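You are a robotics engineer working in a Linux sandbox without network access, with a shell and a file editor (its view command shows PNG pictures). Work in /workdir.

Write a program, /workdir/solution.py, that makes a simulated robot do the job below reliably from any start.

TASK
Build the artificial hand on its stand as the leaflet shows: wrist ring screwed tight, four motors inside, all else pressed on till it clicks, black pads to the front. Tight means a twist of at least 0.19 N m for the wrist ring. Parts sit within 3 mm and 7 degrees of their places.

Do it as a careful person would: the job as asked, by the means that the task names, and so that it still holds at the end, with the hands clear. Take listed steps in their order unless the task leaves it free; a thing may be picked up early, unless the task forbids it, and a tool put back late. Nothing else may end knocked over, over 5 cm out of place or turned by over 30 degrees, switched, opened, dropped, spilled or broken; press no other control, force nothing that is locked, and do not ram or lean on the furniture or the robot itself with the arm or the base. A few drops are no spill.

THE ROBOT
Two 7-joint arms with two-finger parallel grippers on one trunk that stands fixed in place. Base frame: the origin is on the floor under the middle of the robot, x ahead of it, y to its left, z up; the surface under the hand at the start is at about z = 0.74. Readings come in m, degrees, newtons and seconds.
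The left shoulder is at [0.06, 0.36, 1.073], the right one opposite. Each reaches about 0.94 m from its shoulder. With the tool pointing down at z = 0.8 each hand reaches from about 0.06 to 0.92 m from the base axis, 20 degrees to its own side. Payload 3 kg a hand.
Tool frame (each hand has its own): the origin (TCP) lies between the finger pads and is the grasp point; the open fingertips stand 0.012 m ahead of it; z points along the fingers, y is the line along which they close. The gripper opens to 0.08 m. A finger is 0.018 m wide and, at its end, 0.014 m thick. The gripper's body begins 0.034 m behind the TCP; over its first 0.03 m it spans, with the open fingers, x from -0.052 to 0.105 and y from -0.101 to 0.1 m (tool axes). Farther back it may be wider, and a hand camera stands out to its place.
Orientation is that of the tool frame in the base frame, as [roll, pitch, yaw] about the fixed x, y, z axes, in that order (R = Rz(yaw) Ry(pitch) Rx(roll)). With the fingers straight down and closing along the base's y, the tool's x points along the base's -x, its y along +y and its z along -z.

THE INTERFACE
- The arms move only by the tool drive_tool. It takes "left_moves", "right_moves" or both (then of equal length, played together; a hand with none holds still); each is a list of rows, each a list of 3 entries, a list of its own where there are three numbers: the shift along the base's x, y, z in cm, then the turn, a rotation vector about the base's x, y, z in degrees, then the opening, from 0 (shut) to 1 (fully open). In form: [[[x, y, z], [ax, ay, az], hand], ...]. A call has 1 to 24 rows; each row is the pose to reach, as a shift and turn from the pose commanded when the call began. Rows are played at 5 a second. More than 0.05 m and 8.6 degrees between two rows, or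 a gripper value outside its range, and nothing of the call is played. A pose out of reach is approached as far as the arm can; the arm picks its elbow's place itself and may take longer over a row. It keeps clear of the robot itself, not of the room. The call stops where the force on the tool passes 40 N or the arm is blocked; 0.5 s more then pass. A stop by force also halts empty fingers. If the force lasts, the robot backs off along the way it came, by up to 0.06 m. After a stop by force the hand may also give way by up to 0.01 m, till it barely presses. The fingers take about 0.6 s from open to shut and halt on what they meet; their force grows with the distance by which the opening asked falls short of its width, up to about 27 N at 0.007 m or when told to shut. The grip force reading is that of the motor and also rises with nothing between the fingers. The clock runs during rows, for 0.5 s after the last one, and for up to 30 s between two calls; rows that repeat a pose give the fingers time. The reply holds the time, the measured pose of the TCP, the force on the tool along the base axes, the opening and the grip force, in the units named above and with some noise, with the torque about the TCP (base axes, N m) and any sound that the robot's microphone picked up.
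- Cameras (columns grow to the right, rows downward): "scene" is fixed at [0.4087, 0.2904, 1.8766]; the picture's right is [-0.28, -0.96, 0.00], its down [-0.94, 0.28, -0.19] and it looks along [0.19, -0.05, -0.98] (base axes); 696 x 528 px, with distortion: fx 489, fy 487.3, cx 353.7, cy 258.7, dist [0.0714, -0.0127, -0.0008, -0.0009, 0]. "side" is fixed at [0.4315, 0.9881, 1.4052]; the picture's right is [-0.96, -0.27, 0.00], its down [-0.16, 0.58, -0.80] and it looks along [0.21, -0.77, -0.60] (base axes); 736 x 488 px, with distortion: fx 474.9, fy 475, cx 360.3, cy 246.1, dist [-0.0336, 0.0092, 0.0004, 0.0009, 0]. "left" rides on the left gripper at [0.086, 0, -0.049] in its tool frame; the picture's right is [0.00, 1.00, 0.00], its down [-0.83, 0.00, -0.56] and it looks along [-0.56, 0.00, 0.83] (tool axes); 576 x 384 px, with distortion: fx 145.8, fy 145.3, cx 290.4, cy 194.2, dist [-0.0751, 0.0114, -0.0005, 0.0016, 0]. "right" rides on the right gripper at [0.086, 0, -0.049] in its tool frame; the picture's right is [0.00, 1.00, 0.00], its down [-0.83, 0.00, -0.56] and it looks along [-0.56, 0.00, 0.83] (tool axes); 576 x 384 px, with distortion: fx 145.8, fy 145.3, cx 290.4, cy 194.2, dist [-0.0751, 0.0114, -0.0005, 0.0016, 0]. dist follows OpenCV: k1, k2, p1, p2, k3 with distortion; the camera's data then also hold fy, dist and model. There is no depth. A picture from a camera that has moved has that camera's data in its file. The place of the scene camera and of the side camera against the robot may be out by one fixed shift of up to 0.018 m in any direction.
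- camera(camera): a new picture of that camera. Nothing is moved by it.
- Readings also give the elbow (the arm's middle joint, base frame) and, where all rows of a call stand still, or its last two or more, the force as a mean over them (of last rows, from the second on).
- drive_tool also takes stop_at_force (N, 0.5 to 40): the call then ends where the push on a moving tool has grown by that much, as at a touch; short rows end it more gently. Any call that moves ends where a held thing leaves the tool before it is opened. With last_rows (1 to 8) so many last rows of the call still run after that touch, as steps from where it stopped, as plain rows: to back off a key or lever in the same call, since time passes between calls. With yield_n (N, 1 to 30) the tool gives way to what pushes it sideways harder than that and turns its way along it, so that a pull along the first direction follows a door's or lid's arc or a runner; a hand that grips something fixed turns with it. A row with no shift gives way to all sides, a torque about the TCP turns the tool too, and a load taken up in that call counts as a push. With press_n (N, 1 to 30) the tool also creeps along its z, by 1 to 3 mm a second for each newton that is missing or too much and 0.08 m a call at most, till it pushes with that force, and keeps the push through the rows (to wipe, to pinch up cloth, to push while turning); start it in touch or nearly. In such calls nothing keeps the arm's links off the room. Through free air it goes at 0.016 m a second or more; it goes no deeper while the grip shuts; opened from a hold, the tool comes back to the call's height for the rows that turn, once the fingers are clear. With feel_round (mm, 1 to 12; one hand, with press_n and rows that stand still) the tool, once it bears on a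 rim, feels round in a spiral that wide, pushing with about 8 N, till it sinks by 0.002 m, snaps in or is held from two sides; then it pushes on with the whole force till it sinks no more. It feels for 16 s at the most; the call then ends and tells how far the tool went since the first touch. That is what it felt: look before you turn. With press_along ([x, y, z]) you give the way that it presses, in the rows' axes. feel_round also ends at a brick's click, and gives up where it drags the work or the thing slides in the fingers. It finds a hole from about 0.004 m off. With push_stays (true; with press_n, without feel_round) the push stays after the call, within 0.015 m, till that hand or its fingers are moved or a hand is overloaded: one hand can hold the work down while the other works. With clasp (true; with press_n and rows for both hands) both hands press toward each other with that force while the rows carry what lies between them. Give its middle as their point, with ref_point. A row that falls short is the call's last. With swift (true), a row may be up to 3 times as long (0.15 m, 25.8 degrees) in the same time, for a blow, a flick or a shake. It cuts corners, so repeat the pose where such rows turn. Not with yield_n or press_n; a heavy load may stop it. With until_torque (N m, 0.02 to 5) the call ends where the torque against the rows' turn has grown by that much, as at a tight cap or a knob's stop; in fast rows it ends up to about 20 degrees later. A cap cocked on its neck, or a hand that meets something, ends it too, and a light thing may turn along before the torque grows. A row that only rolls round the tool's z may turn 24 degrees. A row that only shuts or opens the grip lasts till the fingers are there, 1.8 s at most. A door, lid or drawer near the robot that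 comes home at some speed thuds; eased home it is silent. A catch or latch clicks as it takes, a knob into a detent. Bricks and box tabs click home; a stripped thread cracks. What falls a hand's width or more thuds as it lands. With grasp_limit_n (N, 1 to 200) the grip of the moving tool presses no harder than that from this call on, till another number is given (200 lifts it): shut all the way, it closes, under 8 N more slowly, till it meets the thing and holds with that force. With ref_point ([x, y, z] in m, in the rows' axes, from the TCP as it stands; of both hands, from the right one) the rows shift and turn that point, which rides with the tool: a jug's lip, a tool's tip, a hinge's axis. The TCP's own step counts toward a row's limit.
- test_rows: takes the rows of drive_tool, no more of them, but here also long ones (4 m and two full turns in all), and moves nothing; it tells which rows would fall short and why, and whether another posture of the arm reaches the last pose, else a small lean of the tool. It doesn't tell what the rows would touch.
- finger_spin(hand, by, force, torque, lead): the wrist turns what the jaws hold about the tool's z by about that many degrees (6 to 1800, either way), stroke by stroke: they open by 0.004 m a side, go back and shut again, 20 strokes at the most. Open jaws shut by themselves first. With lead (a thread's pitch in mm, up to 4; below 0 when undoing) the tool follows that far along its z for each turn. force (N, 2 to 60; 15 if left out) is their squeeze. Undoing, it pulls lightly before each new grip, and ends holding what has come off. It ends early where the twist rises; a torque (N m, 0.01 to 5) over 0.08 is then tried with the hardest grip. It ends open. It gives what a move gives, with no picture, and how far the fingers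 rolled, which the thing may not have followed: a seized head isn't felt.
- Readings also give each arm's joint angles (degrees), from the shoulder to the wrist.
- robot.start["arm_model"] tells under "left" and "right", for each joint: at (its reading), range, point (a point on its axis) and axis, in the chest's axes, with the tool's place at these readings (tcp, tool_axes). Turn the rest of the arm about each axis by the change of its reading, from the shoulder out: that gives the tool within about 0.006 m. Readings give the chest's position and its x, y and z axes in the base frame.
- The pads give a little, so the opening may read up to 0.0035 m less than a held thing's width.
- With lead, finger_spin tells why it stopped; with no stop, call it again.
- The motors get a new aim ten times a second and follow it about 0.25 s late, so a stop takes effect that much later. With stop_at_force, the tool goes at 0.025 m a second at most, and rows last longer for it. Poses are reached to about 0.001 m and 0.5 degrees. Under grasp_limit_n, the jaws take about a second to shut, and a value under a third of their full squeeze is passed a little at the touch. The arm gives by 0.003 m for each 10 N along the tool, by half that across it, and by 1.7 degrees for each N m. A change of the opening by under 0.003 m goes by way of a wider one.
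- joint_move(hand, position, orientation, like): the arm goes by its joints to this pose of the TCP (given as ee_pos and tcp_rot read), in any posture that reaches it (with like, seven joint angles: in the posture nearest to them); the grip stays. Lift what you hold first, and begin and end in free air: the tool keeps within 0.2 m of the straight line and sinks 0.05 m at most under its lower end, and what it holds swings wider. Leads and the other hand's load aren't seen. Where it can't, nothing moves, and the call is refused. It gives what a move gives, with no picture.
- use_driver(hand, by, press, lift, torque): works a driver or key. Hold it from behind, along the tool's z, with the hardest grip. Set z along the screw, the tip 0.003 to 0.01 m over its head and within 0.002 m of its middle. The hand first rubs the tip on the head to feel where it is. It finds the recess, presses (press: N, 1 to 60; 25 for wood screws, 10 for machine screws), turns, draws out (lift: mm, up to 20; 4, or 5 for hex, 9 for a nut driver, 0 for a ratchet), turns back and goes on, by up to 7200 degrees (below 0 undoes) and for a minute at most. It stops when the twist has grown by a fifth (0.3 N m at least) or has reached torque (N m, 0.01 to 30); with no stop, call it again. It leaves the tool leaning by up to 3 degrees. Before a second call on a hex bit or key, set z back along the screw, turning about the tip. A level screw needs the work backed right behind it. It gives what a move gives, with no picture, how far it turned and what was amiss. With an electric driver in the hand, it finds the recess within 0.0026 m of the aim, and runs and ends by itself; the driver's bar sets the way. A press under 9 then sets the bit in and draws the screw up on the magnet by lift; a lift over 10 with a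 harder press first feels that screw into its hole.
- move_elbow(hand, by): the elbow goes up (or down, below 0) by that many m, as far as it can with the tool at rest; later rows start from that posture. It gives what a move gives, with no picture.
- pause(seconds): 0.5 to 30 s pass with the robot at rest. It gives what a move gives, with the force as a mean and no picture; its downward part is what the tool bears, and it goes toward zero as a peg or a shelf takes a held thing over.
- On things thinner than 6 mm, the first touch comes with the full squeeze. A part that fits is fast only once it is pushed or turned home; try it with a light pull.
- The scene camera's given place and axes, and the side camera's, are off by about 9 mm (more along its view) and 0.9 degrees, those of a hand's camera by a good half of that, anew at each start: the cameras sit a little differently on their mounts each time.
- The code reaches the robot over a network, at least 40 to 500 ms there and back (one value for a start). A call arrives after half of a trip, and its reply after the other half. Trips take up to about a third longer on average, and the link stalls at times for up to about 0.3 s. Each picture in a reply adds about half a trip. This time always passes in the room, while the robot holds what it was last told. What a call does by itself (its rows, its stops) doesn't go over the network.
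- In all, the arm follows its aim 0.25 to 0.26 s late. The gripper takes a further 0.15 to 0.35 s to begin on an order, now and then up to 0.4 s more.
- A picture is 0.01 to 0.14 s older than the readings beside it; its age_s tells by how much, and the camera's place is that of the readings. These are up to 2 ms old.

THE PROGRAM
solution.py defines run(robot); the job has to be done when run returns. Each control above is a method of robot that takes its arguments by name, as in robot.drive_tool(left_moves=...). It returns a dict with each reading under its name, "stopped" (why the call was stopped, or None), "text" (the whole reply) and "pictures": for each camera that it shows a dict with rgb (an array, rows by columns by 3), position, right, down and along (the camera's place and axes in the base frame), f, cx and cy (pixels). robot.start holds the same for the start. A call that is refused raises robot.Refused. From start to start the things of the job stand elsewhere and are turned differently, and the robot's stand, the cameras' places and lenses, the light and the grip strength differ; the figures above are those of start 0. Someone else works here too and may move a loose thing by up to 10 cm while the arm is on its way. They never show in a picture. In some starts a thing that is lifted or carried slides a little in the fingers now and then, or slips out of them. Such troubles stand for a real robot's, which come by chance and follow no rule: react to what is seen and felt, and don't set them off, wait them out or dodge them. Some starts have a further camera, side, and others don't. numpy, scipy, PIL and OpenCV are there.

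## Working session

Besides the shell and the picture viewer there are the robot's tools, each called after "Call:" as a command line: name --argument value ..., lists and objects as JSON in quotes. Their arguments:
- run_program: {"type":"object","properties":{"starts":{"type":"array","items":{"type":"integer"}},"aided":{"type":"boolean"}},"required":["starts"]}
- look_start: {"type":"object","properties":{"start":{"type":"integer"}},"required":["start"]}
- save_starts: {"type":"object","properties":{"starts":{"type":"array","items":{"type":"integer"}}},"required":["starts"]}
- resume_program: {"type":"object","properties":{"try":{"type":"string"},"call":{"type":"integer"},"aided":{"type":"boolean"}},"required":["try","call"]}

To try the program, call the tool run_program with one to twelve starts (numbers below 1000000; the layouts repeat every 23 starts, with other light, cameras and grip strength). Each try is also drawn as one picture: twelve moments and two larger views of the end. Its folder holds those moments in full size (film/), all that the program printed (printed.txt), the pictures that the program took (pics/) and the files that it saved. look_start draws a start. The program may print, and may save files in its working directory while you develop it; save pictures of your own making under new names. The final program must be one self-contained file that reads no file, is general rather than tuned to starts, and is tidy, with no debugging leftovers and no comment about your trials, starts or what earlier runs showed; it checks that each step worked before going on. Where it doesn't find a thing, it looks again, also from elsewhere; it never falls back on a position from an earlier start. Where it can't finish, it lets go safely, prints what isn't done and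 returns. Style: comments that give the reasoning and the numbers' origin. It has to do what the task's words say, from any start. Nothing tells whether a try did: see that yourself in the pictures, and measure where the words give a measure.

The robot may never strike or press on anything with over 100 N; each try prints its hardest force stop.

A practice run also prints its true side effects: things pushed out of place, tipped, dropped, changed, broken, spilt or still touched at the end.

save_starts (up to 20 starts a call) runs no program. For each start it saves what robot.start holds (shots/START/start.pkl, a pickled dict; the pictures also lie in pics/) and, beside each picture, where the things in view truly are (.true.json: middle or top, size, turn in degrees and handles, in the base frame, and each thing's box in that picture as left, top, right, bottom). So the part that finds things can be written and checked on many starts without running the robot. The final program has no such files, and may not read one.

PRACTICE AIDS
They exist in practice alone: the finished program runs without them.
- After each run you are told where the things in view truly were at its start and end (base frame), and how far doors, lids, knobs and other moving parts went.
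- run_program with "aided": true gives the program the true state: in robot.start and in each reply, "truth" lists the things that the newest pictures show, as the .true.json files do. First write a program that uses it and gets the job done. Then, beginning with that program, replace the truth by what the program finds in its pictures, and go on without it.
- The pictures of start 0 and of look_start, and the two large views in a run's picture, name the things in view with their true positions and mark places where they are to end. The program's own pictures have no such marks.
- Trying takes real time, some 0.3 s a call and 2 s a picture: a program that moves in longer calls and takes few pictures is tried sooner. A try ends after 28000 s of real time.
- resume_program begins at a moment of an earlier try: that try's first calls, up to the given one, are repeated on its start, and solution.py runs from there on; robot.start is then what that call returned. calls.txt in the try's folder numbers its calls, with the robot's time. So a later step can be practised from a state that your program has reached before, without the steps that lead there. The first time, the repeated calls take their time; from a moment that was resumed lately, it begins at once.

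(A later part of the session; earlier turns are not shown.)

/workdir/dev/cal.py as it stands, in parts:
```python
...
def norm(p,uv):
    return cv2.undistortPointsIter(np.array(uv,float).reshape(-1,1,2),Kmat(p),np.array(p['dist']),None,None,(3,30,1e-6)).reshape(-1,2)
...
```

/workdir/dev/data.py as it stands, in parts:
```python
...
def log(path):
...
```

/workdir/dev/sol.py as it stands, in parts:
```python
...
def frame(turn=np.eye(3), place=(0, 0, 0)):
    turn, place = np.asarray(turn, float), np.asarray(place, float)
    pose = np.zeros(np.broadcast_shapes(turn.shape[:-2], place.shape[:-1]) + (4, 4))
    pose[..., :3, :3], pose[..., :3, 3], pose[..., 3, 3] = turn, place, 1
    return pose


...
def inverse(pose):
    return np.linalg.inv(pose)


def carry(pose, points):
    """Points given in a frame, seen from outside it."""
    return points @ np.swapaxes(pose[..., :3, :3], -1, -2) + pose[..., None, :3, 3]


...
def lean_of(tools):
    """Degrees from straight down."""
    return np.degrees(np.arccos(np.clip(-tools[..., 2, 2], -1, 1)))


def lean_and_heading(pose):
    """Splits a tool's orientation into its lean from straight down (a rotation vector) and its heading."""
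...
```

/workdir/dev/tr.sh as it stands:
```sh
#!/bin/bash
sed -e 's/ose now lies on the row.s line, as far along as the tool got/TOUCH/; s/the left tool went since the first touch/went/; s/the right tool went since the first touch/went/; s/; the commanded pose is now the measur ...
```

```bash
cd /workdir; dev/tr.sh 026_start38; echo; dev/tr.sh 026_start40 | head -40
```

```text
 49 80.4 search found [('stand', [0.76, 0.11, 0.777], ''), ('palm', [0.948, 0.369, 0.777], ''), ('knuckle bar', [0.656, 0.036, 0.758], ''), ('wrist ring', [0.831, 0.313, 0.75], '')] missing
 49 80.4 search found missing
 57 101.0 moved: [('knuckle bar', array([0.656, 0.036, 0.758]))]
 57 101.0 search found missing ['knuckle bar']
 67 142.7 search found [('knuckle bar', [0.59, 0.085, 0.758], '')] missing
 67 142.7 stock [760.1 109.9 740. -0. -0. -90. ] missing
 67 142.7 STAGE l palm [0.948 0.369 0.777] z0 pick -81/46 o46 put -60/20 o12 tcp[29. -1. 71.] w34 c10.2 SKEW[-36. 6. -19.] -> [0.676 0.237 0.74 ]
 71 161.8 confirm moved [ 0.6 -0.3 0. -0. 0. 0. ] E [-0.2 -1.4 0.4] yaw 0.0 tilt 0.0/0
 73 165.9 {'sf': 4} pos [936.7 352.5 810.7] F [-0.4, -0.7, 0.2] w 79.9 
 77 173.3 !! pick the fingers did not close on the palm as meant

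 49 87.0 search found [('stand', [0.811, 0.16, 0.777], ''), ('palm', [0.888, 0.186, 0.777], ''), ('knuckle bar', [0.653, 0.149, 0.758], ''), ('wrist ring', [0.823, 0.305, 0.75], '')] missing
 49 87.0 search found [('thumb link', [0.705, 0.082, 0.762], ''), ('finger link', [0.723, 0.662, 0.75], '?'), ('finger link', [0.66, 0.628, 0.765], '?')] missing
 57 104.4 search found missing
 71 155.2 search found [('finger link', [0.724, 0.662, 0.75], ''), ('finger link', [0.659, 0.628, 0.765], '')] missing
 71 155.2 stock [810.2 160. 740. 0. -0. -89.9] missing
 71 155.2 STAGE l palm [0.888 0.186 0.777] z0 pick -17/10 o41 put -105/10 o41 tcp[ 0. 27. 50.] w39 c6.2 -> [0.595 0.245 0.74 ]
 74 172.9 confirm moved [ 0. 0.5 0. -0. 0. -0.4] E [-0.2 0.3 0.4] yaw -0.2 tilt 0.0/0
 76 178.0 {'sf': 4} pos [868.3 179.3 803.1] F [0.6, -0.4, -0.7] w 80.0 TOUCH 
 78 181.3 !! pick the fingers did not close on the palm as meant
 86 193.5 search found [('palm', [0.889, 0.185, 0.777], '')] missing
 86 193.5 STAGE l palm [0.889 0.185 0.777] z0 pick -17/10 o41 put -105/10 o41 tcp[ 0. 27. 50.] w39 c6.3 -> [0.595 0.245 0.74 ]
 88 203.4 confirm moved [ 0.2 0.3 0. -0. 0. -0.4] E [-0.9 0.5 0.4] yaw -0.6 tilt 0.0/0
 90 209.2 {'sf': 4} pos [867.8 178.2 789.1] F [-0.2, -0.5, 0.0] w 80.0 
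 92 212.5 !! pick the palm slipped out
 100 226.8 search found [('palm', [0.906, 0.19, 0.767], '')] missing
 100 226.8 MOVE l wrist ring [0.823 0.305 0.75 ] z0 pick -53/0 o12 put -60/0 o12 tcp[-0. -0. 16.] w44 c0.7 -> [0.81 0.16 0.776]
 102 240.5 confirm moved [-0.5 0. 0. -0. -0. -0.9] E [0. 0.2 0. ] yaw 133.8 tilt 0.0/0
 104 245.3 {'sf': 4} pos [823. 304.5 755.1] F [-0.4, 0.2, 0.1] w 56.9 
 106 249.0 picked w 44.4
 108 251.5 held moved [-0.1 0.2 -0. -0.1 0. -0. ] E [ 0. -0.1 0. ] yaw 28.8 tilt 0.1/1 | plan E [-0.2 0.1 0. ] yaw 28.8 tilt 0.2/1
 110 257.0 {'sf': 3} pos [810.7 159.9 803.4] F [-0.2, 0.0, -0.7] w 44.4 TOUCH 
 110 257.0 touch - home [ 0.4 0.2 12.3] home [810.3 159.7 791.1]
 111 258.9 {'press_n': 4} pos [810.1 159.8 797.2] F [-3.1, -0.7, 1.6] [-1.1, -0.34, 0.02] w 44.4 
 112 326.7 . finge {'hand': 'left', 'by': 1500, 'lead': 2, 'torque': 0.3, 'force': 15} pos [809.6 160.1 791.8] F [0.3, 0.2, -0.2] [-0.24, 0.07, -0.08] w 67.4 [('fingers rolled', 1050.0)]
 113 351.6 . finge {'hand': 'left', 'by': 1500, 'lead': 2, 'torque': 0.3, 'force': 15} pos [809.6 160.3 791.5] F [0.2, 0.8, 0.1] [-0.02, -0.2, 0.17] w 67.4 the twist at the wrist rose to the torque as
 115 355.7 let go E [0.2 0. 0. ] yaw 25.1 tilt 0.0/0
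 119 363.8 !! next_move no way to grip it was found
 119 363.8 !! next_move no way to grip it was found
 119 363.8 !! next_move no way to grip it was found
 119 363.8 !! next_move no way to grip it was found
 119 363.8 !! next_move no way to grip it was found
 119 363.8 !! next_move no way to grip it was found
 119 363.8 !! next_move no way to grip it was found
```

```bash
cd /workdir/dev; cat > calls.py <<'E'
"calls.py tag from to name: readings and the truth of the named thing per call"
from data import *
path=sorted(glob.glob(f'/workdir/runs/{sys.argv[1]}*'))[0]; L=log(path); rd=L[0][2]; h='left'
for i,(n,k,r) in enumerate(L[:int(sys.argv[3])+1]):
    if 'left_ee_pos' in r: rd=r
    h=k.get('hand') or k.get('camera') or ('left' if 'left_moves' in k else 'right')
    if i<int(sys.argv[2]) or h not in('left','right'): continue
    T=frame(Rotation.from_euler('xyz', rd[h+'_tcp_rot'], degrees=True).as_matrix(), rd[h+'_ee_pos'])
    ts=[t for t in r.get('truth') or [] if sys.argv[4] in t['name']]; t=min(ts,key=lambda t:np.linalg.norm(t['centre']-T[:3,3]),default=None)
    print(i,'%.1f'%rd['time'],n[:5],h[0],len(k.get(h+'_moves',[])),{a:b for a,b in k.items() if 'moves' not in a and 'along' not in a and a!='camera'} or '',(T[:3,3]*1e3).round(1),'%.0f/%.0f'%(lean_and_heading(T)[1],lean_of(T)),'w %.1f g %.0f'%(rd[h+'_width']*1e3,rd[h+'_gripper_force']),'F',rd[h+'_ft_force'],r.get('heard',''),(str(r.get('stopped'))[:70] if r.get('stopped') else ''),[(x,str(r[x])[:150]) for x in r if 'reach' in x] or '',t and (t['centre'],t['yaw'],t['tilt'],carry(inverse(T),np.array([t['centre']]))[0].round(4)*1e3))
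E
python calls.py 026_start38 70 77 palm; python calls.py 026_start40 73 93 palm
```

```text
70 161.8 drive l 11  [936.6 353.8 838.6] -81/46 w 79.9 g 0 F [-0.8, -0.3, 0.2]    ([0.948, 0.37, 0.777], -95.0, 0, array([ -8. , -31.1,  56.2]))
71 161.8 camer l 0  [936.6 353.8 838.6] -81/46 w 79.9 g 0 F [-0.8, -0.3, 0.2]    ([0.948, 0.37, 0.777], -95.0, 0, array([ -8. , -31.1,  56.2]))
72 163.8 drive l 1  [936.9 353.6 831.3] -81/46 w 79.9 g 0 F [0.0, 0.6, 0.2]    ([0.948, 0.37, 0.777], -95.0, 0, array([ -5.4, -26.7,  51. ]))
73 165.9 drive l 5 {'stop_at_force': 4} [936.7 352.5 810.7] -81/47 w 79.9 g 0 F [-0.4, -0.7, 0.2]    ([0.948, 0.37, 0.777], -95.0, 0, array([  1.9, -13.6,  37.2]))
74 168.2 drive l 1  [936.8 351.5 814.4] -82/47 w 34.4 g 26 F [-1.0, -1.2, 5.9]    ([0.963, 0.378, 0.786], -78.0, 29, array([ 8. ,  0.8, 46.2]))
75 170.2 drive l 3  [936.2 352.6 818.8] -81/46 w 29.5 g 26 F [-0.4, 0.7, 0.0]    ([0.974, 0.37, 0.784], -91.0, 37, array([-5.4,  6. , 53.6]))
76 172.1 drive l 1  [936.1 352.6 818.8] -81/46 w 79.7 g 0 F [0.0, 0.8, -0.4]    ([0.952, 0.368, 0.767], -81.0, 91, array([ -7. , -21.7,  51.5]))
77 173.3 drive l 2  [935.6 352.3 845.6] -82/46 w 79.7 g 0 F [0.3, -0.2, -0.1]    ([0.952, 0.368, 0.767], -81.0, 91, array([-15.5, -38.7,  70.4]))
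73 172.9 drive l 12  [865.2 180.2 841.4] -17/10 w 80.0 g 0 F [0.0, -0.2, -0.6]    ([0.888, 0.186, 0.777], 73.0, 0, array([-8.4, 12.3, 66.9]))
74 172.9 camer l 0  [865.2 180.2 841.4] -17/10 w 80.0 g 0 F [0.0, -0.2, -0.6]    ([0.888, 0.186, 0.777], 73.0, 0, array([-8.4, 12.3, 66.9]))
75 175.3 drive l 1  [865.8 179.4 831.3] -17/10 w 80.0 g 0 F [0.8, 0.0, 1.3]    ([0.888, 0.186, 0.777], 73.0, 0, array([-9.4, 13. , 56.8]))
76 178.0 drive l 9 {'stop_at_force': 4} [868.3 179.3 803.1] -18/10 w 80.0 g 0 F [0.6, -0.4, -0.7]  stopped in row 8 (left hand): the force on the tool changed by as much  ([0.89, 0.185, 0.777], 73.0, 0, array([-14.2,  12. ,  29. ]))
77 179.6 drive l 1  [867.4 179.4 803.2] -18/10 w 80.0 g 0 F [-0.6, 0.9, 1.2]    ([0.89, 0.185, 0.777], 73.0, 0, array([-15.1,  12.1,  29.2]))
78 181.3 drive l 3  [866.6 178.4 851.2] -17/10 w 80.0 g 0 F [-0.4, 0.4, 0.1]    ([0.89, 0.185, 0.777], 73.0, 0, array([-7.3, 13.3, 76.6]))
79 184.4 drive l 10  [887.  188.5 891.1] -60/20 w 80.0 g 0 F [-0.3, -0.1, 0.1]    ([0.89, 0.185, 0.777], 73.0, 0, array([ 34.4,   1. , 108.9]))
80 184.4 camer l 0  [887.  188.5 891.1] -60/20 w 80.0 g 0 F [-0.3, -0.1, 0.1]    ([0.89, 0.185, 0.777], 73.0, 0, array([ 34.4,   1. , 108.9]))
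81 187.7 drive l 8  [885.8 186.5 891.5] -20/20 w 80.0 g 0 F [0.2, -0.2, -0.6]    ([0.89, 0.185, 0.777], 73.0, 0, array([ 35.2,  -0.5, 109.1]))
82 187.7 camer l 0  [885.8 186.5 891.5] -20/20 w 80.0 g 0 F [0.2, -0.2, -0.6]    ([0.89, 0.185, 0.777], 73.0, 0, array([ 35.2,  -0.5, 109.1]))
83 190.7 drive l 5  [885.1 186.4 890.2] 0/20 w 80.0 g 0 F [0.4, -0.1, 0.4]    ([0.89, 0.185, 0.777], 73.0, 0, array([ 33.7,  -1.2, 108.2]))
84 190.7 camer l 0  [885.1 186.4 890.2] 0/20 w 80.0 g 0 F [0.4, -0.1, 0.4]    ([0.89, 0.185, 0.777], 73.0, 0, array([ 33.7,  -1.2, 108.2]))
85 193.5 drive l 5  [885.1 185.4 890.3] 20/20 w 80.0 g 0 F [0.2, -0.9, 0.1]    ([0.89, 0.185, 0.777], 73.0, 0, array([ 35.1,  -1.5, 107.8]))
86 193.5 camer l 0  [885.1 185.4 890.3] 20/20 w 80.0 g 0 F [0.2, -0.9, 0.1]    ([0.89, 0.185, 0.777], 73.0, 0, array([ 35.1,  -1.5, 107.8]))
87 203.4 drive l 10  [868.1 179.8 839.4] -17/10 w 80.0 g 0 F [0.3, -0.4, 0.0]    ([0.89, 0.185, 0.777], 73.0, 0, array([-8.2, 11.2, 64.9]))
88 203.4 camer l 0  [868.1 179.8 839.4] -17/10 w 80.0 g 0 F [0.3, -0.4, 0.0]    ([0.89, 0.185, 0.777], 73.0, 0, array([-8.2, 11.2, 64.9]))
89 206.4 drive l 1  [867.3 179.1 832.3] -17/10 w 80.0 g 0 F [-0.5, -0.5, 0.4]    ([0.89, 0.185, 0.777], 73.0, 0, array([-10.3,  12.6,  57.8]))
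90 209.2 drive l 9 {'stop_at_force': 4} [867.8 178.2 789.1] -18/10 w 80.0 g 0 F [-0.2, -0.5, 0.0]    ([0.89, 0.185, 0.777], 72.0, 0, array([-16.6,  13.3,  15.2]))
91 210.9 drive l 1  [867.9 178.1 789.2] -18/10 w 39.3 g 28 F [-0.4, -0.5, 0.5]    ([0.89, 0.184, 0.777], 72.0, 0, array([-16.8,  12.4,  15.3]))
92 212.5 drive l 3  [867.4 177.9 814.3] -18/10 w 21.5 g 0 F [0.0, 0.4, 0.1]    ([0.893, 0.181, 0.782], 109.0, 57, array([-17.4,  10.9,  35.9]))
93 216.2 drive l 13  [868.2 180.8 873.1] -80/20 w 79.9 g 0 F [-0.5, 0.1, 0.4]    ([0.906, 0.189, 0.767], 116.0, 91, array([37.5, 38.3, 99.4]))
```

```bash
cd /workdir; for s in 36 41 46; do echo == $s; dev/tr.sh 026_start$s | grep -B4 -A5 "slipped" | cut -c1-190; done; cd dev; python slides.py 026 | cut -c1-200
```

```text
== 36
 264 714.9 confirm moved [-0.3 -0.4 0. -0. 0. 0.7] E [ 0.4 -0.7 0. ] yaw 0.3 tilt 0.0/0
 266 720.0 {'sf': 4} pos [755.1 195. 768.4] F [-0.8, 0.2, 0.4] w 31.0 
 268 723.2 picked w 19.1
 269 727.0 {} pos [731.2 250.8 793.3] F [0.5, -0.1, -0.2] [0.22, 0.21, 0.12] w 0.0 ng left the tool 
 269 727.0 !! set_down the finger link slipped out
 277 746.3 search found [('finger link', [0.765, 0.279, 0.749], '?')] missing
 284 770.7 search found [('finger link', [0.765, 0.279, 0.749], '?')] missing
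 284 770.7 STAGE l finger link [0.901 0.589 0.765] z0 pick -22/40 o12 put -75/40 o12 tcp[ 6. -1. 34.] w20 c7.7 -> [0.809 0.39 0.74 ]
 286 782.2 confirm moved [-0.6 -0.8 0. -0. 0. 0.8] E [ 0.6 -0. 0. ] yaw 0.0 tilt 0.0/0
 288 787.6 {'sf': 4} pos [895. 591. 773.8] F [-0.6, -0.5, 0.4] w 31.9 
== 41
 221 596.9 confirm moved [-0.7 -0.5 0. -0. -0. -2.2] 
 223 601.0 {'sf': 4} pos [ 776.6 -357.6 760.2] F [0.0, -0.3, 0.5] w 38.8 
 225 603.6 picked w 22.7
 226 607.1 {} pos [ 766.7 -176.7 816.2] F [-0.8, -0.3, -0.3] w 0.0 ng left the tool 
 226 607.1 !! lower_onto the thumb tip slipped out
 226 607.1 !! press_on the thumb tip slipped out
 235 627.2 search found [('thumb tip', [0.783, -0.217, 0.751], '')] missing
 235 627.2 STAGE r thumb tip [ 0.783 -0.217 0.751] z83 pick 59/7 o12 put 105/7 o12 tcp[ 0. 2. 19.] w20 c9.8 -> [ 0.635 -0.007 0.75 ]
 237 635.8 confirm moved [ 0.9 0. -0. 0. -0. -0. ] 
 239 639.4 {'sf': 4} pos [ 782.9 -216.2 755.9] F [0.0, 0.4, 0.5] w 32.0 
 241 642.4 picked w 20.7
== 46
 314 820.6 confirm moved [ 0. 0.5 0. 0. -0. -0.2] E [ 0.2 -0.1 0. ] yaw 0.7 tilt 0.0/0
 316 825.3 {'sf': 4} pos [560.3 586.3 767.3] F [1.1, 0.4, -0.6] w 30.3 
 318 828.8 picked w 17.4
 319 831.4 {} pos [636.5 388.2 797. ] F [0.7, -2.4, -0.9] w 0.1 ng left the tool 
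 319 831.4 !! lower_onto the finger link slipped out
 319 831.4 !! press_on the finger link slipped out
 328 854.7 search found [('finger link', [0.636, 0.457, 0.758], '?')] missing
 335 876.4 search found [('finger link', [0.635, 0.457, 0.759], '?')] missing
 335 876.4 MOVE l finger link [0.554 0.415 0.765] z0 pick -18/0 o12 put -180/0 o12 tcp[-0. -0. 27.] w18 c0.6 -> [0.76 0.078 0.895]
 338 886.6 confirm moved [0.4 0. 0. 0. 0. 0.8] E [-0.3 -0.2 0. ] yaw -0.1 tilt 0.0/0
 340 891.3 {'sf': 4} pos [552.3 416.1 767.8] F [-0.9, -0.3, -0.5] w 29.5 
/026_start26 0
/026_start29 273 drive {} left knuckle bar [-32.7  -1.2   7. ] 0 -> [-30.1  -1.    1.5] 0 tool lean 5 None
/026_start29 274 drive {'stop_at_force': 3} left knuckle bar [-30.1  -1.    1.5] 0 -> [-28.4  -0.5  -4.7] 0 tool lean 5 stopped in row 4 (left hand): the force on the tool changed 
/026_start29 379 drive {} left finger link [ 1.9  0.7 15.1] 90 -> [ 1.4  0.2 15.5] 1 tool lean 40 None
/026_start29 477 drive {} left fingertip [ 4.4 -1.6 18.5] 90 -> [ 4.3 -0.9 18.1] 2 tool lean 41 None
/026_start29 165
/026_start32 169 drive {} left knuckle bar [29.4 -1.2 21.2] 0 -> [29.9 -0.3 16.2] 0 tool lean 5 None
/026_start32 248 drive {} left finger link [-0.5  0.3 11.3] 90 -> [-0.7  0.4 12.1] 68 tool lean 45 None
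/026_start32 249 drive {} left finger link [-0.7  0.4 12.1] 68 -> [-0.9 -0.1 11.7] 0 tool lean 60 None
/026_start32 134
/026_start36 67 drive {} right fingertip [ 1.7 -0.6 12.5] 8 -> [ 2.  -0.  13.3] 3 tool lean 30 None
/026_start36 204 drive {} left knuckle bar [-30.3   0.7  10.7] 0 -> [-31.    1.2   2.9] 0 tool lean 0 None
/026_start36 205 drive {'stop_at_force': 3} left knuckle bar [-31.    1.2   2.9] 0 -> [-29.1   0.9  -2. ] 0 tool lean 0 stopped in row 3 (left hand): the force on the tool changed 
/026_start36 234 drive {'press_n': 5, 'feel_round': 4} right thumb link [-1.5  3.  43.3] 0 -> [-0.2  2.7 33.2] 0 tool lean 9 stopped in row 4 (right hand): it sank and bears again, or i
/026_start36 318 drive {} left finger link [-2.1 -0.3 13.7] 90 -> [-2.2  0.  13.1] 71 tool lean 36 None
/026_start36 319 drive {} left finger link [-2.2  0.  13.1] 71 -> [-1.   0.1 13.8] 0 tool lean 60 None
/026_start36 152
/026_start38 0
/026_start40 8
/026_start41 202 drive {} left knuckle bar [32.  -0.1 22.4] 0 -> [31.8  0.6 15.4] 0 tool lean 0 None
/026_start41 273 drive {'press_n': 5, 'feel_round': 4} left thumb link [ 5.9 -2.  41.4] 0 -> [ 6.6 -2.2 32.6] 0 tool lean 6 stopped in row 4 (left hand): it sank and bears again, or is
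/026_start41 347 drive {} left finger link [-4.3  0.1 12.4] 90 -> [-4.4 -0.6 12.5] 62 tool lean 47 None
/026_start41 348 drive {} left finger link [-4.4 -0.6 12.5] 62 -> [-4.7 -0.1 12.2] 1 tool lean 60 None
/026_start41 159
/026_start46 214 drive {} left knuckle bar [31.9 -1.1 22.4] 0 -> [31.6  0.8 15.5] 0 tool lean 0 None
/026_start46 215 drive {'stop_at_force': 3} left knuckle bar [31.6  0.8 15.5] 0 -> [31.7  0.7 11.1] 0 tool lean 0 stopped in row 3 (left hand): the force on the tool changed 
/026_start46 249 drive {} left finger link [ 1.2 -0.4  1.7] 0 -> [ 1.5 -0.1 13.1] 2 tool lean 0 None
/026_start46 250 drive {} left finger link [ 1.5 -0.1 13.1] 2 -> [ 4.9  0.5 15.4] 16 tool lean 1 None
/026_start46 113
```

```bash
cd /workdir; dev/tr.sh 026_start46 | sed -n '/MOVE l finger link/,$p' | cut -c1-220 | head -70; cd dev; python calls.py 026_start46 243 256 "finger link"
```

```text
 243 628.9 MOVE l finger link [0.599 0.529 0.775] z0 pick -94/0 o12 put 0/0 o12 tcp[ 0. 0. 27.] w18 c0.5 -> [0.76 0.078 0.895]
 245 634.4 confirm moved [ 0. -0.3 0. -0. -0. 1.2] E [ 0.1 -0.4 -0.1] yaw 0.3 tilt 0.0/0
 247 639.3 {'sf': 4} pos [599.4 528.8 776.6] F [0.6, 0.4, 0.4] w 29.7 
 249 642.4 picked w 17.8
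 251 647.3 held moved [ -0. 0.1 -15.4 0. 0.2 -0.1] E [ 4.1 -0.5 -0.8] yaw 0.9 tilt 1.0/16 | plan E [ 4.2 -0.6 14.6] yaw 1.0 tilt 0.9/16
 253 651.3 {'sf': 3} pos [762.2 79. 948.5] F [0.7, -0.2, 0.7] w 17.3 TOUCH 
 253 651.3 touch - home [ 2.1 0.4 11.6] home [760.1 78.6 936.9]
 254 659.0 {'press_n': 5, 'feel_round': 4} pos [756.6 77.1 938.3] F [-0.3, -0.4, 1.5] [-0.59, 0.33, 4.0] w 17.3 d from two sides [('went', [-0.0057, -0.0015, -0.0097])]
 255 660.8 {'press_n': 10} pos [756.7 77. 938. ] F [-2.7, 1.5, 9.6] [-2.1, 1.25, 7.84] w 17.3 
 256 662.5 {'press_n': 16} pos [756.8 76.9 937.9] F [-5.1, 2.5, 15.5] [-4.39, 2.1, 14.31] w 17.3 
 257 664.2 {'press_n': 22} pos [756.9 76.9 937.8] F [-7.4, 2.6, 22.5] [-6.54, 3.29, 20.63] w 17.3 
 260 668.1 held moved [ 0. -0.1 -0.3 -0. 0. -0. ] E [ 4.7 -0.3 -1.1] yaw 0.2 tilt 0.1/17 | plan E [ 4.9 -0.3 -0.8] yaw 0.2 tilt 0.1/17
 262 672.0 {'sf': 3} pos [759.6 78.1 947.8] F [0.2, -0.3, 1.6] w 17.3 TOUCH 
 262 672.0 touch - home [-0.6 -0.5 10.6] home [760.2 78.6 937.2]
 263 676.2 {'press_n': 5, 'feel_round': 4} pos [756.9 78. 938.6] F [0.2, 0.3, 0.7] [-2.04, -0.17, 3.15] w 17.3 d from two sides [('went', [-0.0025, -0.0002, -0.0091])]
 264 678.0 {'press_n': 10} pos [756.9 77.7 938.3] F [-2.5, 1.3, 9.8] [-2.82, 1.21, 8.35] w 17.3 
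 265 679.7 {'press_n': 16} pos [757. 77.5 938.2] F [-5.2, 2.1, 15.7] [-4.62, 2.15, 14.61] w 17.3 
 266 681.5 {'press_n': 22} pos [757. 77.4 937.7] F [-6.8, 3.6, 22.6] [-6.69, 2.94, 20.49] w 17.3 
 267 683.0 !! press_on the finger link did not go home
 269 690.8 held moved [-0.1 -0.2 -0.1 -0. 0.1 -0. ] E [ 1.4 -3.6 -1.2] yaw 0.2 tilt 0.1/16 | plan E [ 1.5 -3.8 -1.1] yaw 0.2 tilt 0.1/16
 271 694.9 {'sf': 2} pos [630.9 68.9 783.2] F [0.2, 0.3, 0.8] w 17.3 TOUCH 
 274 699.1 let go E [ 27. -47. 15.] yaw -2.0 tilt 0.0/90
 274 699.1 MOVE l finger link [0.63 0.07 0.765] z0 pick -60/0 o12 put 0/0 o12 tcp[ 0. 0. 27.] w18 c0.5 -> [0.76 0.078 0.895]
 276 701.1 moved: [('fingertip', array([ 0.71 , -0.01 , 0.762])), ('finger link', array([0.617, 0.083, 0.765]))]
 276 701.1 !! confirm the finger link is not where it was
 276 701.1 !! pick the finger link is not where it was
 286 729.8 moved: [('finger link', array([0.68 , 0.325, 0.765]))]
 286 729.8 search found [('finger link', [0.603, 0.117, 0.75], '?'), ('fingertip', [0.681, 0.292, 0.751], '?')] missing ['finger link']
 295 760.3 search found [('finger link', [0.713, -0.009, 0.765], '')] missing
 311 809.7 {} pos [681. 289.6 788.6] F [1.2, 0.1, -1.1] w 79.7 [('left hand out of reach, approached as far as the arm can', 'row 17 (row 17: joint 1, 7 at its end (1 is at the shoulder); short by 0.0
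 312 809.7 search found [('finger link', [0.603, 0.117, 0.75], '?'), ('fingertip', [0.682, 0.292, 0.751], '?')] missing
 312 809.7 MOVE l finger link [0.559 0.586 0.765] z0 pick 47/0 o12 put 0/0 o12 tcp[ 0. 0. 27.] w18 c0.5 -> [0.76 0.078 0.895]
 314 820.6 confirm moved [ 0. 0.5 0. 0. -0. -0.2] E [ 0.2 -0.1 0. ] yaw 0.7 tilt 0.0/0
 316 825.3 {'sf': 4} pos [560.3 586.3 767.3] F [1.1, 0.4, -0.6] w 30.3 
 318 828.8 picked w 17.4
 319 831.4 {} pos [636.5 388.2 797. ] F [0.7, -2.4, -0.9] w 0.1 ng left the tool 
 319 831.4 !! lower_onto the finger link slipped out
 319 831.4 !! press_on the finger link slipped out
 328 854.7 search found [('finger link', [0.636, 0.457, 0.758], '?')] missing
 335 876.4 search found [('finger link', [0.635, 0.457, 0.759], '?')] missing
 335 876.4 MOVE l finger link [0.554 0.415 0.765] z0 pick -18/0 o12 put -180/0 o12 tcp[-0. -0. 27.] w18 c0.6 -> [0.76 0.078 0.895]
 338 886.6 confirm moved [0.4 0. 0. 0. 0. 0.8] E [-0.3 -0.2 0. ] yaw -0.1 tilt 0.0/0
 340 891.3 {'sf': 4} pos [552.3 416.1 767.8] F [-0.9, -0.3, -0.5] w 29.5 
 342 894.4 picked w 17.6
 345 901.5 held moved [ 0.1 -0.1 -0.2 -0.1 0.1 0. ] E [-0.4 -0.3 -0.2] yaw -0.1 tilt 0.1/0 | plan E [-0.3 -0.2 -0. ] yaw -0.1 tilt 0.1/0
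 347 905.6 {'sf': 3} pos [760.9 78.3 923.6] F [0.2, -0.5, -1.7] w 17.6 TOUCH snap
 347 905.6 touch - home [-0. -0.3 0.8] home [760.9 78.6 922.8]
 349 908.7 let go E [ 0.4 0.5 -0.2] yaw 0.2 tilt 0.0/0
 349 908.7 MOVE l finger link [ 0.713 -0.009 0.765] z0 pick -92/5 o12 put -90/5 o8 tcp[-0. -1. 27.] w20 c3.4 -> [0.76 0.099 0.898]
 350 911.1 {} pos [760.6 78.9 966.3] F [-0.4, -0.3, 0.4] w 31.5 [('left hand out of reach, approached as far as the arm can', 'row 3 (row 3: joint 1 at its end (1 is at the shoulder); short by 0.009 m
 350 911.1 !! pick the left arm fell short
 350 911.1 MOVE l finger link [ 0.713 -0.009 0.765] z0 pick -92/5 o12 put -90/5 o8 tcp[-0. -1. 27.] w20 c7.4 -> [0.76 0.099 0.898]
 351 912.5 {} pos [759.1 76.9 967.1] F [0.2, -0.1, -0.2] w 31.5 [('left hand out of reach, approached as far as the arm can', 'row 1 (row 1: joint 1 at its end (1 is at the shoulder); short by 0.006 m
 351 912.5 !! pick the left arm fell short
 351 912.5 MOVE l finger link [ 0.713 -0.009 0.765] z0 pick -92/5 o12 put -90/5 o8 tcp[-0. -1. 27.] w20 c11.4 -> [0.76 0.099 0.898]
 352 913.8 {} pos [758.1 75.2 967.1] F [0.6, 0.0, -0.7] w 31.5 [('left hand out of reach, approached as far as the arm can', 'row 1 (row 1: joint 1 at its end (1 is at the shoulder); short by 0.005 m 
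 352 913.8 !! pick the left arm fell short
 352 913.8 MOVE l finger link [ 0.713 -0.009 0.765] z0 pick -92/5 o12 put -90/5 o8 tcp[-0. -1. 27.] w20 c15.4 -> [0.76 0.099 0.898]
 353 915.2 {} pos [755.9 73. 966.9] F [0.2, -0.4, 0.1] w 31.5 [('left hand out of reach, approached as far as the arm can', 'row 1 (row 1: joint 1 at its end (1 is at the shoulder); short by 0.006 m a
 353 915.2 !! pick the left arm fell short
 353 915.2 MOVE l finger link [ 0.713 -0.009 0.765] z0 pick -92/5 o12 put -90/5 o8 tcp[-0. -1. 27.] w20 c19.4 -> [0.76 0.099 0.898]
 354 916.6 {} pos [754.2 72.4 967. ] F [-0.8, -0.4, 0.5] w 31.5 [('left hand out of reach, approached as far as the arm can', 'row 1 (row 1: joint 1 at its end (1 is at the shoulder); short by 0.006 m
 354 916.6 !! pick the left arm fell short
 354 916.6 MOVE l finger link [ 0.713 -0.009 0.765] z0 pick -92/5 o12 put -90/5 o8 tcp[-0. -1. 27.] w20 c23.4 -> [0.76 0.099 0.898]
 355 918.0 {} pos [753. 70.2 966.7] F [1.3, 0.5, 0.3] w 31.5 [('left hand out of reach, approached as far as the arm can', 'row 1 (row 1: joint 1 at its end (1 is at the shoulder); short by 0.007 m an
 355 918.0 !! pick the left arm fell short
 355 918.0 MOVE l finger link [ 0.713 -0.009 0.765] z0 pick -92/5 o12 put -90/5 o8 tcp[-0. -1. 27.] w20 c27.4 -> [0.76 0.099 0.898]
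 356 919.7 {} pos [752.5 68.5 966.9] F [-0.5, 0.5, -0.3] w 31.5 [('left hand out of reach, approached as far as the arm can', 'row 1 (row 1: joint 1 at its end (1 is at the shoulder); short by 0.007 m
 356 919.7 !! pick the left arm fell short
243 628.9 drive l 3  [755.2  40.2 916.3] -90/5 w 38.8 g 0 F [0.1, 0.5, 0.4]    ([0.68, 0.325, 0.765], 144.0, 0, array([285.6, -86.5, 143.6]))
244 634.4 drive l 21  [598.  526.8 823. ] -94/0 w 29.7 g 0 F [-0.3, 0.6, 0.4]    ([0.599, 0.53, 0.775], 177.0, 0, array([ 3. ,  0.6, 48. ]))
245 634.4 camer l 0  [598.  526.8 823. ] -94/0 w 29.7 g 0 F [-0.3, 0.6, 0.4]    ([0.599, 0.53, 0.775], 177.0, 0, array([ 3. ,  0.6, 48. ]))
246 636.8 drive l 1  [599.4 529.2 816.9] -93/0 w 29.7 g 0 F [0.4, -0.1, -0.1]    ([0.599, 0.53, 0.775], 177.0, 0, array([ 0.7, -0.3, 41.9]))
247 639.3 drive l 8 {'stop_at_force': 4} [599.4 528.8 776.6] -92/0 w 29.7 g 0 F [0.6, 0.4, 0.4]    ([0.599, 0.53, 0.775], 177.0, 0, array([ 1.2, -0.5,  1.6]))
248 640.9 drive l 1  [599.3 528.8 776.7] -92/0 w 17.4 g 33 F [-0.9, -0.7, 0.3]    ([0.599, 0.53, 0.775], 178.0, 0, array([ 1.2, -0.4,  1.7]))
249 642.4 drive l 3  [599.  528.6 802.1] -92/0 w 17.8 g 33 F [-0.1, 0.0, -0.7]    ([0.599, 0.53, 0.789], 177.0, 2, array([ 1.5, -0.1, 13.1]))
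250 647.3 drive l 19  [758.1  78.4 944.3] -0/1 w 17.3 g 33 F [-8.7, 2.2, 4.1]    ([0.753, 0.079, 0.929], -91.0, 16, array([ 4.9,  0.5, 15.4]))
251 647.3 camer l 0  [758.1  78.4 944.3] -0/1 w 17.3 g 33 F [-8.7, 2.2, 4.1]    ([0.753, 0.079, 0.928], -91.0, 16, array([ 4.8,  0.5, 16.4]))
252 649.8 drive l 1  [762.2  78.7 949.2] 0/1 w 17.3 g 33 F [-0.6, 0.3, -1.4]    ([0.757, 0.079, 0.933], -90.0, 16, array([ 5.4,  0.5, 16.1]))
253 651.3 drive l 4 {'stop_at_force': 3} [762.2  79.  948.5] 0/1 w 17.3 g 33 F [0.7, -0.2, 0.7]  stopped in row 2 (left hand): the force on the tool changed by as much  ([0.757, 0.079, 0.932], -90.0, 16, array([ 5.4,  0.2, 16.4]))
254 659.0 drive l 4 {'press_n': 5, 'feel_round': 4} [756.6  77.1 938.3] 0/1 w 17.3 g 33 F [-0.3, -0.4, 1.5]  stopped in row 4 (left hand): it sank and bears again, or is held from  ([0.751, 0.078, 0.922], -90.0, 17, array([ 5.4,  0.9, 16.4]))
255 660.8 drive l 4 {'press_n': 10} [756.7  77.  938. ] 0/1 w 17.3 g 33 F [-2.7, 1.5, 9.6]    ([0.751, 0.077, 0.922], -90.0, 17, array([ 5.5,  0.1, 16.1]))
256 662.5 drive l 4 {'press_n': 16} [756.8  76.9 937.9] 0/1 w 17.3 g 34 F [-5.1, 2.5, 15.5]    ([0.751, 0.077, 0.922], -90.0, 17, array([ 5.6,  0.2, 16. ]))
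```

```bash
cd /workdir; dev/tr.sh 026_start29 | grep  "MOVE\|STAGE\|!!\|search\|finge \|moved:\|stock\|confirm" | cut -c1-190 | head -60
```

```text
 49 88.2 search found [('stand', [0.81, 0.11, 0.777], ''), ('palm', [0.913, 0.192, 0.777], ''), ('knuckle bar', [0.684, 0.01, 0.758], ''), ('wrist ring', [0.657, 0.236, 0.75], '')] missing
 49 88.2 search found missing
 57 103.3 search found missing
 57 103.3 stock [810.2 109.7 740. 0. 0. -90.5] missing
 57 103.3 STAGE l palm [0.913 0.192 0.777] z0 pick -71/50 o17 put -75/50 o17 tcp[-11. -1. 70.] w34 c8.7 -> [0.598 0.14 0.74 ]
 60 123.4 confirm moved [ 0.1 0.4 0. -0. 0. -0.1] E [ 0.6 -0. 0.4] yaw -0.0 tilt 0.0/0
 71 145.8 STAGE l thumb link [0.774 0.091 0.774] z0 pick -12/20 o12 put -45/20 o12 tcp[-0. -1. 34.] w22 c7.8 -> [0.747 0.214 0.74 ]
 73 151.1 confirm moved [ 0.3 -0. 0. 0. -0. 1. ] E [-0.3 -0. 0.1] yaw 0.6 tilt 0.0/0
 84 172.1 MOVE l wrist ring [0.656 0.236 0.75 ] z0 pick -172/0 o12 put -60/0 o12 tcp[-0. -0. 16.] w44 c1.6 -> [0.81 0.11 0.776]
 87 184.3 confirm moved [ 0.3 0. 0. 0. 0. -0.1] E [ 0.5 -0.3 0.1] yaw -34.2 tilt 0.0/0
 97 275.9 . finge {'hand': 'left', 'by': 1500, 'lead': 2, 'torque': 0.3, 'force': 15} pos [811. 110.2 796. ] F [-0.8, 0.6, -1.0] [-0.45, 0.07, 0.16] w 67.6 [('fingers rolled', 1050.0)]
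 98 305.8 . finge {'hand': 'left', 'by': 1500, 'lead': 2, 'torque': 0.3, 'force': 15} pos [809.6 110. 795.6] F [-0.3, -0.1, -0.9] [-0.09, -0.04, 0.09] w 67.2 the twist at the wrist rose to t
 104 319.7 MOVE l palm [0.61 0.13 0.777] z0 pick -75/5 o12 put -90/5 o12 tcp[-1. -1. 69.] w34 c1.2 -> [0.81 0.11 0.796]
 107 327.7 confirm moved [-0.2 1.4 0. 0. 0. -0. ] E [ 1.2 -1.4 0.4] yaw -0.0 tilt 0.0/0
 118 350.8 MOVE l motor [0.805 0.511 0.759] z0 pick -33/5 o12 put -30/5 o12 tcp[-0. -1. 39.] w12 c2.8 -> [0.81 0.078 0.849]
 120 356.4 confirm moved [-0.3 0.8 -0. -0. -0. 1.4] E [ 0.6 -0.6 0.4] yaw -3.3 tilt 0.0/0
 132 387.6 MOVE l motor [0.811 0.373 0.758] z0 pick -45/5 o12 put -75/5 o12 tcp[-0. -1. 39.] w12 c2.8 -> [0.81 0.099 0.849]
 134 392.1 confirm moved [ 0.7 0.5 0. 0. -0. 0.6] E [ 0.8 -1. -0.8] yaw 28.9 tilt 0.0/0
 145 413.4 MOVE l motor [0.807 0.465 0.759] z0 pick -27/5 o12 put -75/5 o12 tcp[-0. -1. 39.] w12 c2.7 -> [0.81 0.12 0.849]
 147 418.0 confirm moved [-0.7 1. 0. 0. -0. -0.5] E [ 0.9 -0.4 0.1] yaw -14.0 tilt 0.0/0
 158 440.5 MOVE l motor [0.808 0.419 0.759] z0 pick -29/5 o12 put -75/5 o12 tcp[-0. -1. 39.] w12 c2.7 -> [0.81 0.141 0.849]
 160 444.8 confirm moved [-0.5 0.7 0. 0. -0. -0.2] E [ 0.3 -0.7 -0.2] yaw -46.6 tilt 0.0/0
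 171 466.0 MOVE l knuckle bar [0.683 0.01 0.758] z0 pick -80/10 o12 put -90/10 o12 tcp[-2. -1. 18.] w32 c1.2 -> [0.81 0.11 0.871]
 173 469.8 confirm moved [ 0.1 -0.4 0. 0. -0. -0.3] E [ 0.1 -0.3 0.4] yaw 0.2 tilt 0.0/0
 183 490.1 STAGE r battery [ 0.738 -0.233 0.763] z0 pick -13/0 o12 put 45/0 o12 tcp[-0. 0. 35.] w13 c5.3 -> [0.67 0.05 0.74]
 186 502.3 confirm moved [0.3 0.1 0. 0. 0. 0.4] 
 197 522.2 MOVE l battery [0.67 0.05 0.762] z0 pick -45/5 o12 put 180/5 o8 tcp[ 0. -3. 38.] w32 c4.8 -> [0.836 0.11 0.834]
 200 533.4 confirm moved [ 0.4 -1.1 -0. 0. 0. -0.2] 
 204 541.9 !! lower_onto the left arm has no way there
 204 541.9 !! press_on the left arm has no way there
 211 554.1 MOVE l battery [0.67 0.05 0.762] z0 pick -75/5 o12 put 180/5 o8 tcp[ 0. -3. 38.] w32 c4.3 -> [0.836 0.11 0.834]
 213 555.8 confirm moved [1.1 0.9 0. 0. 0. 0.2] 
 217 564.2 !! lower_onto the left arm has no way there
 217 564.2 !! press_on the left arm has no way there
 224 575.7 MOVE l battery [0.67 0.05 0.762] z0 pick -75/5 o12 put 180/5 o8 tcp[ 0. -3. 38.] w32 c8.3 -> [0.836 0.11 0.834]
 226 577.5 confirm moved [-0.3 0.4 0. 0. 0. 0.5] 
 230 585.3 !! lower_onto the left arm has no way there
 230 585.3 !! press_on the left arm has no way there
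 237 597.0 MOVE l battery [0.67 0.05 0.762] z0 pick -75/5 o12 put 180/5 o8 tcp[ 0. -3. 38.] w32 c12.3 -> [0.836 0.11 0.834]
 239 598.8 confirm moved [ 0.5 -0.4 0. 0. 0. -0. ] 
 243 606.9 !! lower_onto the left arm has no way there
 243 606.9 !! press_on the left arm has no way there
 250 618.7 MOVE l battery [0.67 0.05 0.762] z0 pick -75/5 o12 put 180/5 o8 tcp[ 0. -3. 38.] w32 c16.3 -> [0.836 0.11 0.834]
 252 620.5 confirm moved [ 0.3 0.3 0. 0. 0. -0.2] 
 256 629.3 !! lower_onto the left arm has no way there
 256 629.3 !! press_on the left arm has no way there
 263 641.2 MOVE l battery [0.67 0.05 0.762] z0 pick -75/5 o12 put 180/5 o8 tcp[ 0. -3. 38.] w32 c20.3 -> [0.836 0.11 0.834]
 265 642.9 confirm moved [-0.4 -0.4 -0. 0. 0. 0. ] 
 277 668.9 MOVE l thumb link [0.75 0.21 0.762] z0 pick -45/10 o21 put -90/10 o21 tcp[10. 0. 48.] w9 c5.7 -> [0.807 0.051 0.829]
 280 676.0 moved: [('thumb link', array([0.761, 0.223, 0.762]))]
 280 676.0 !! confirm the thumb link is not where it was
 280 676.0 !! pick the thumb link is not where it was
 289 699.1 search found [('thumb link', [0.805, 0.206, 0.762], '')] missing
 289 699.1 STAGE l thumb link [0.805 0.206 0.762] z0 pick -38/10 o12 put -90/10 o12 tcp[ 3. -1. 29.] w22 c6.6 -> [0.671 0.055 0.74 ]
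 291 710.1 confirm moved [ 0.3 0. 0. -0. -0. 0.1] E [ 0.2 -0. -0.1] yaw 0.5 tilt 0.0/0
 302 732.2 MOVE l thumb link [0.67 0.05 0.762] z0 pick -90/10 o21 put -90/10 o21 tcp[10. 0. 48.] w9 c5.8 -> [0.807 0.051 0.829]
 304 734.4 confirm moved [-0.6 0.4 0. 0. 0. 0.4] E [ 0.5 -0.4 -0.1] yaw 0.4 tilt 0.0/0
 315 756.8 MOVE r thumb tip [0.747 0.014 0.758] z0 pick 64/21 o17 put 90/21 o17 tcp[ 2. -2. 27.] w22 c3.2 -> [0.806 0.039 0.862]
 319 771.2 confirm moved [-2.3 -0.3 0. -0. -0. -2.6] 
 330 793.7 MOVE l finger link [0.772 0.272 0.765] z0 pick 7/10 o12 put 180/10 o12 tcp[-0. -1. 30.] w18 c1.3 -> [0.81 0.078 0.895]
```

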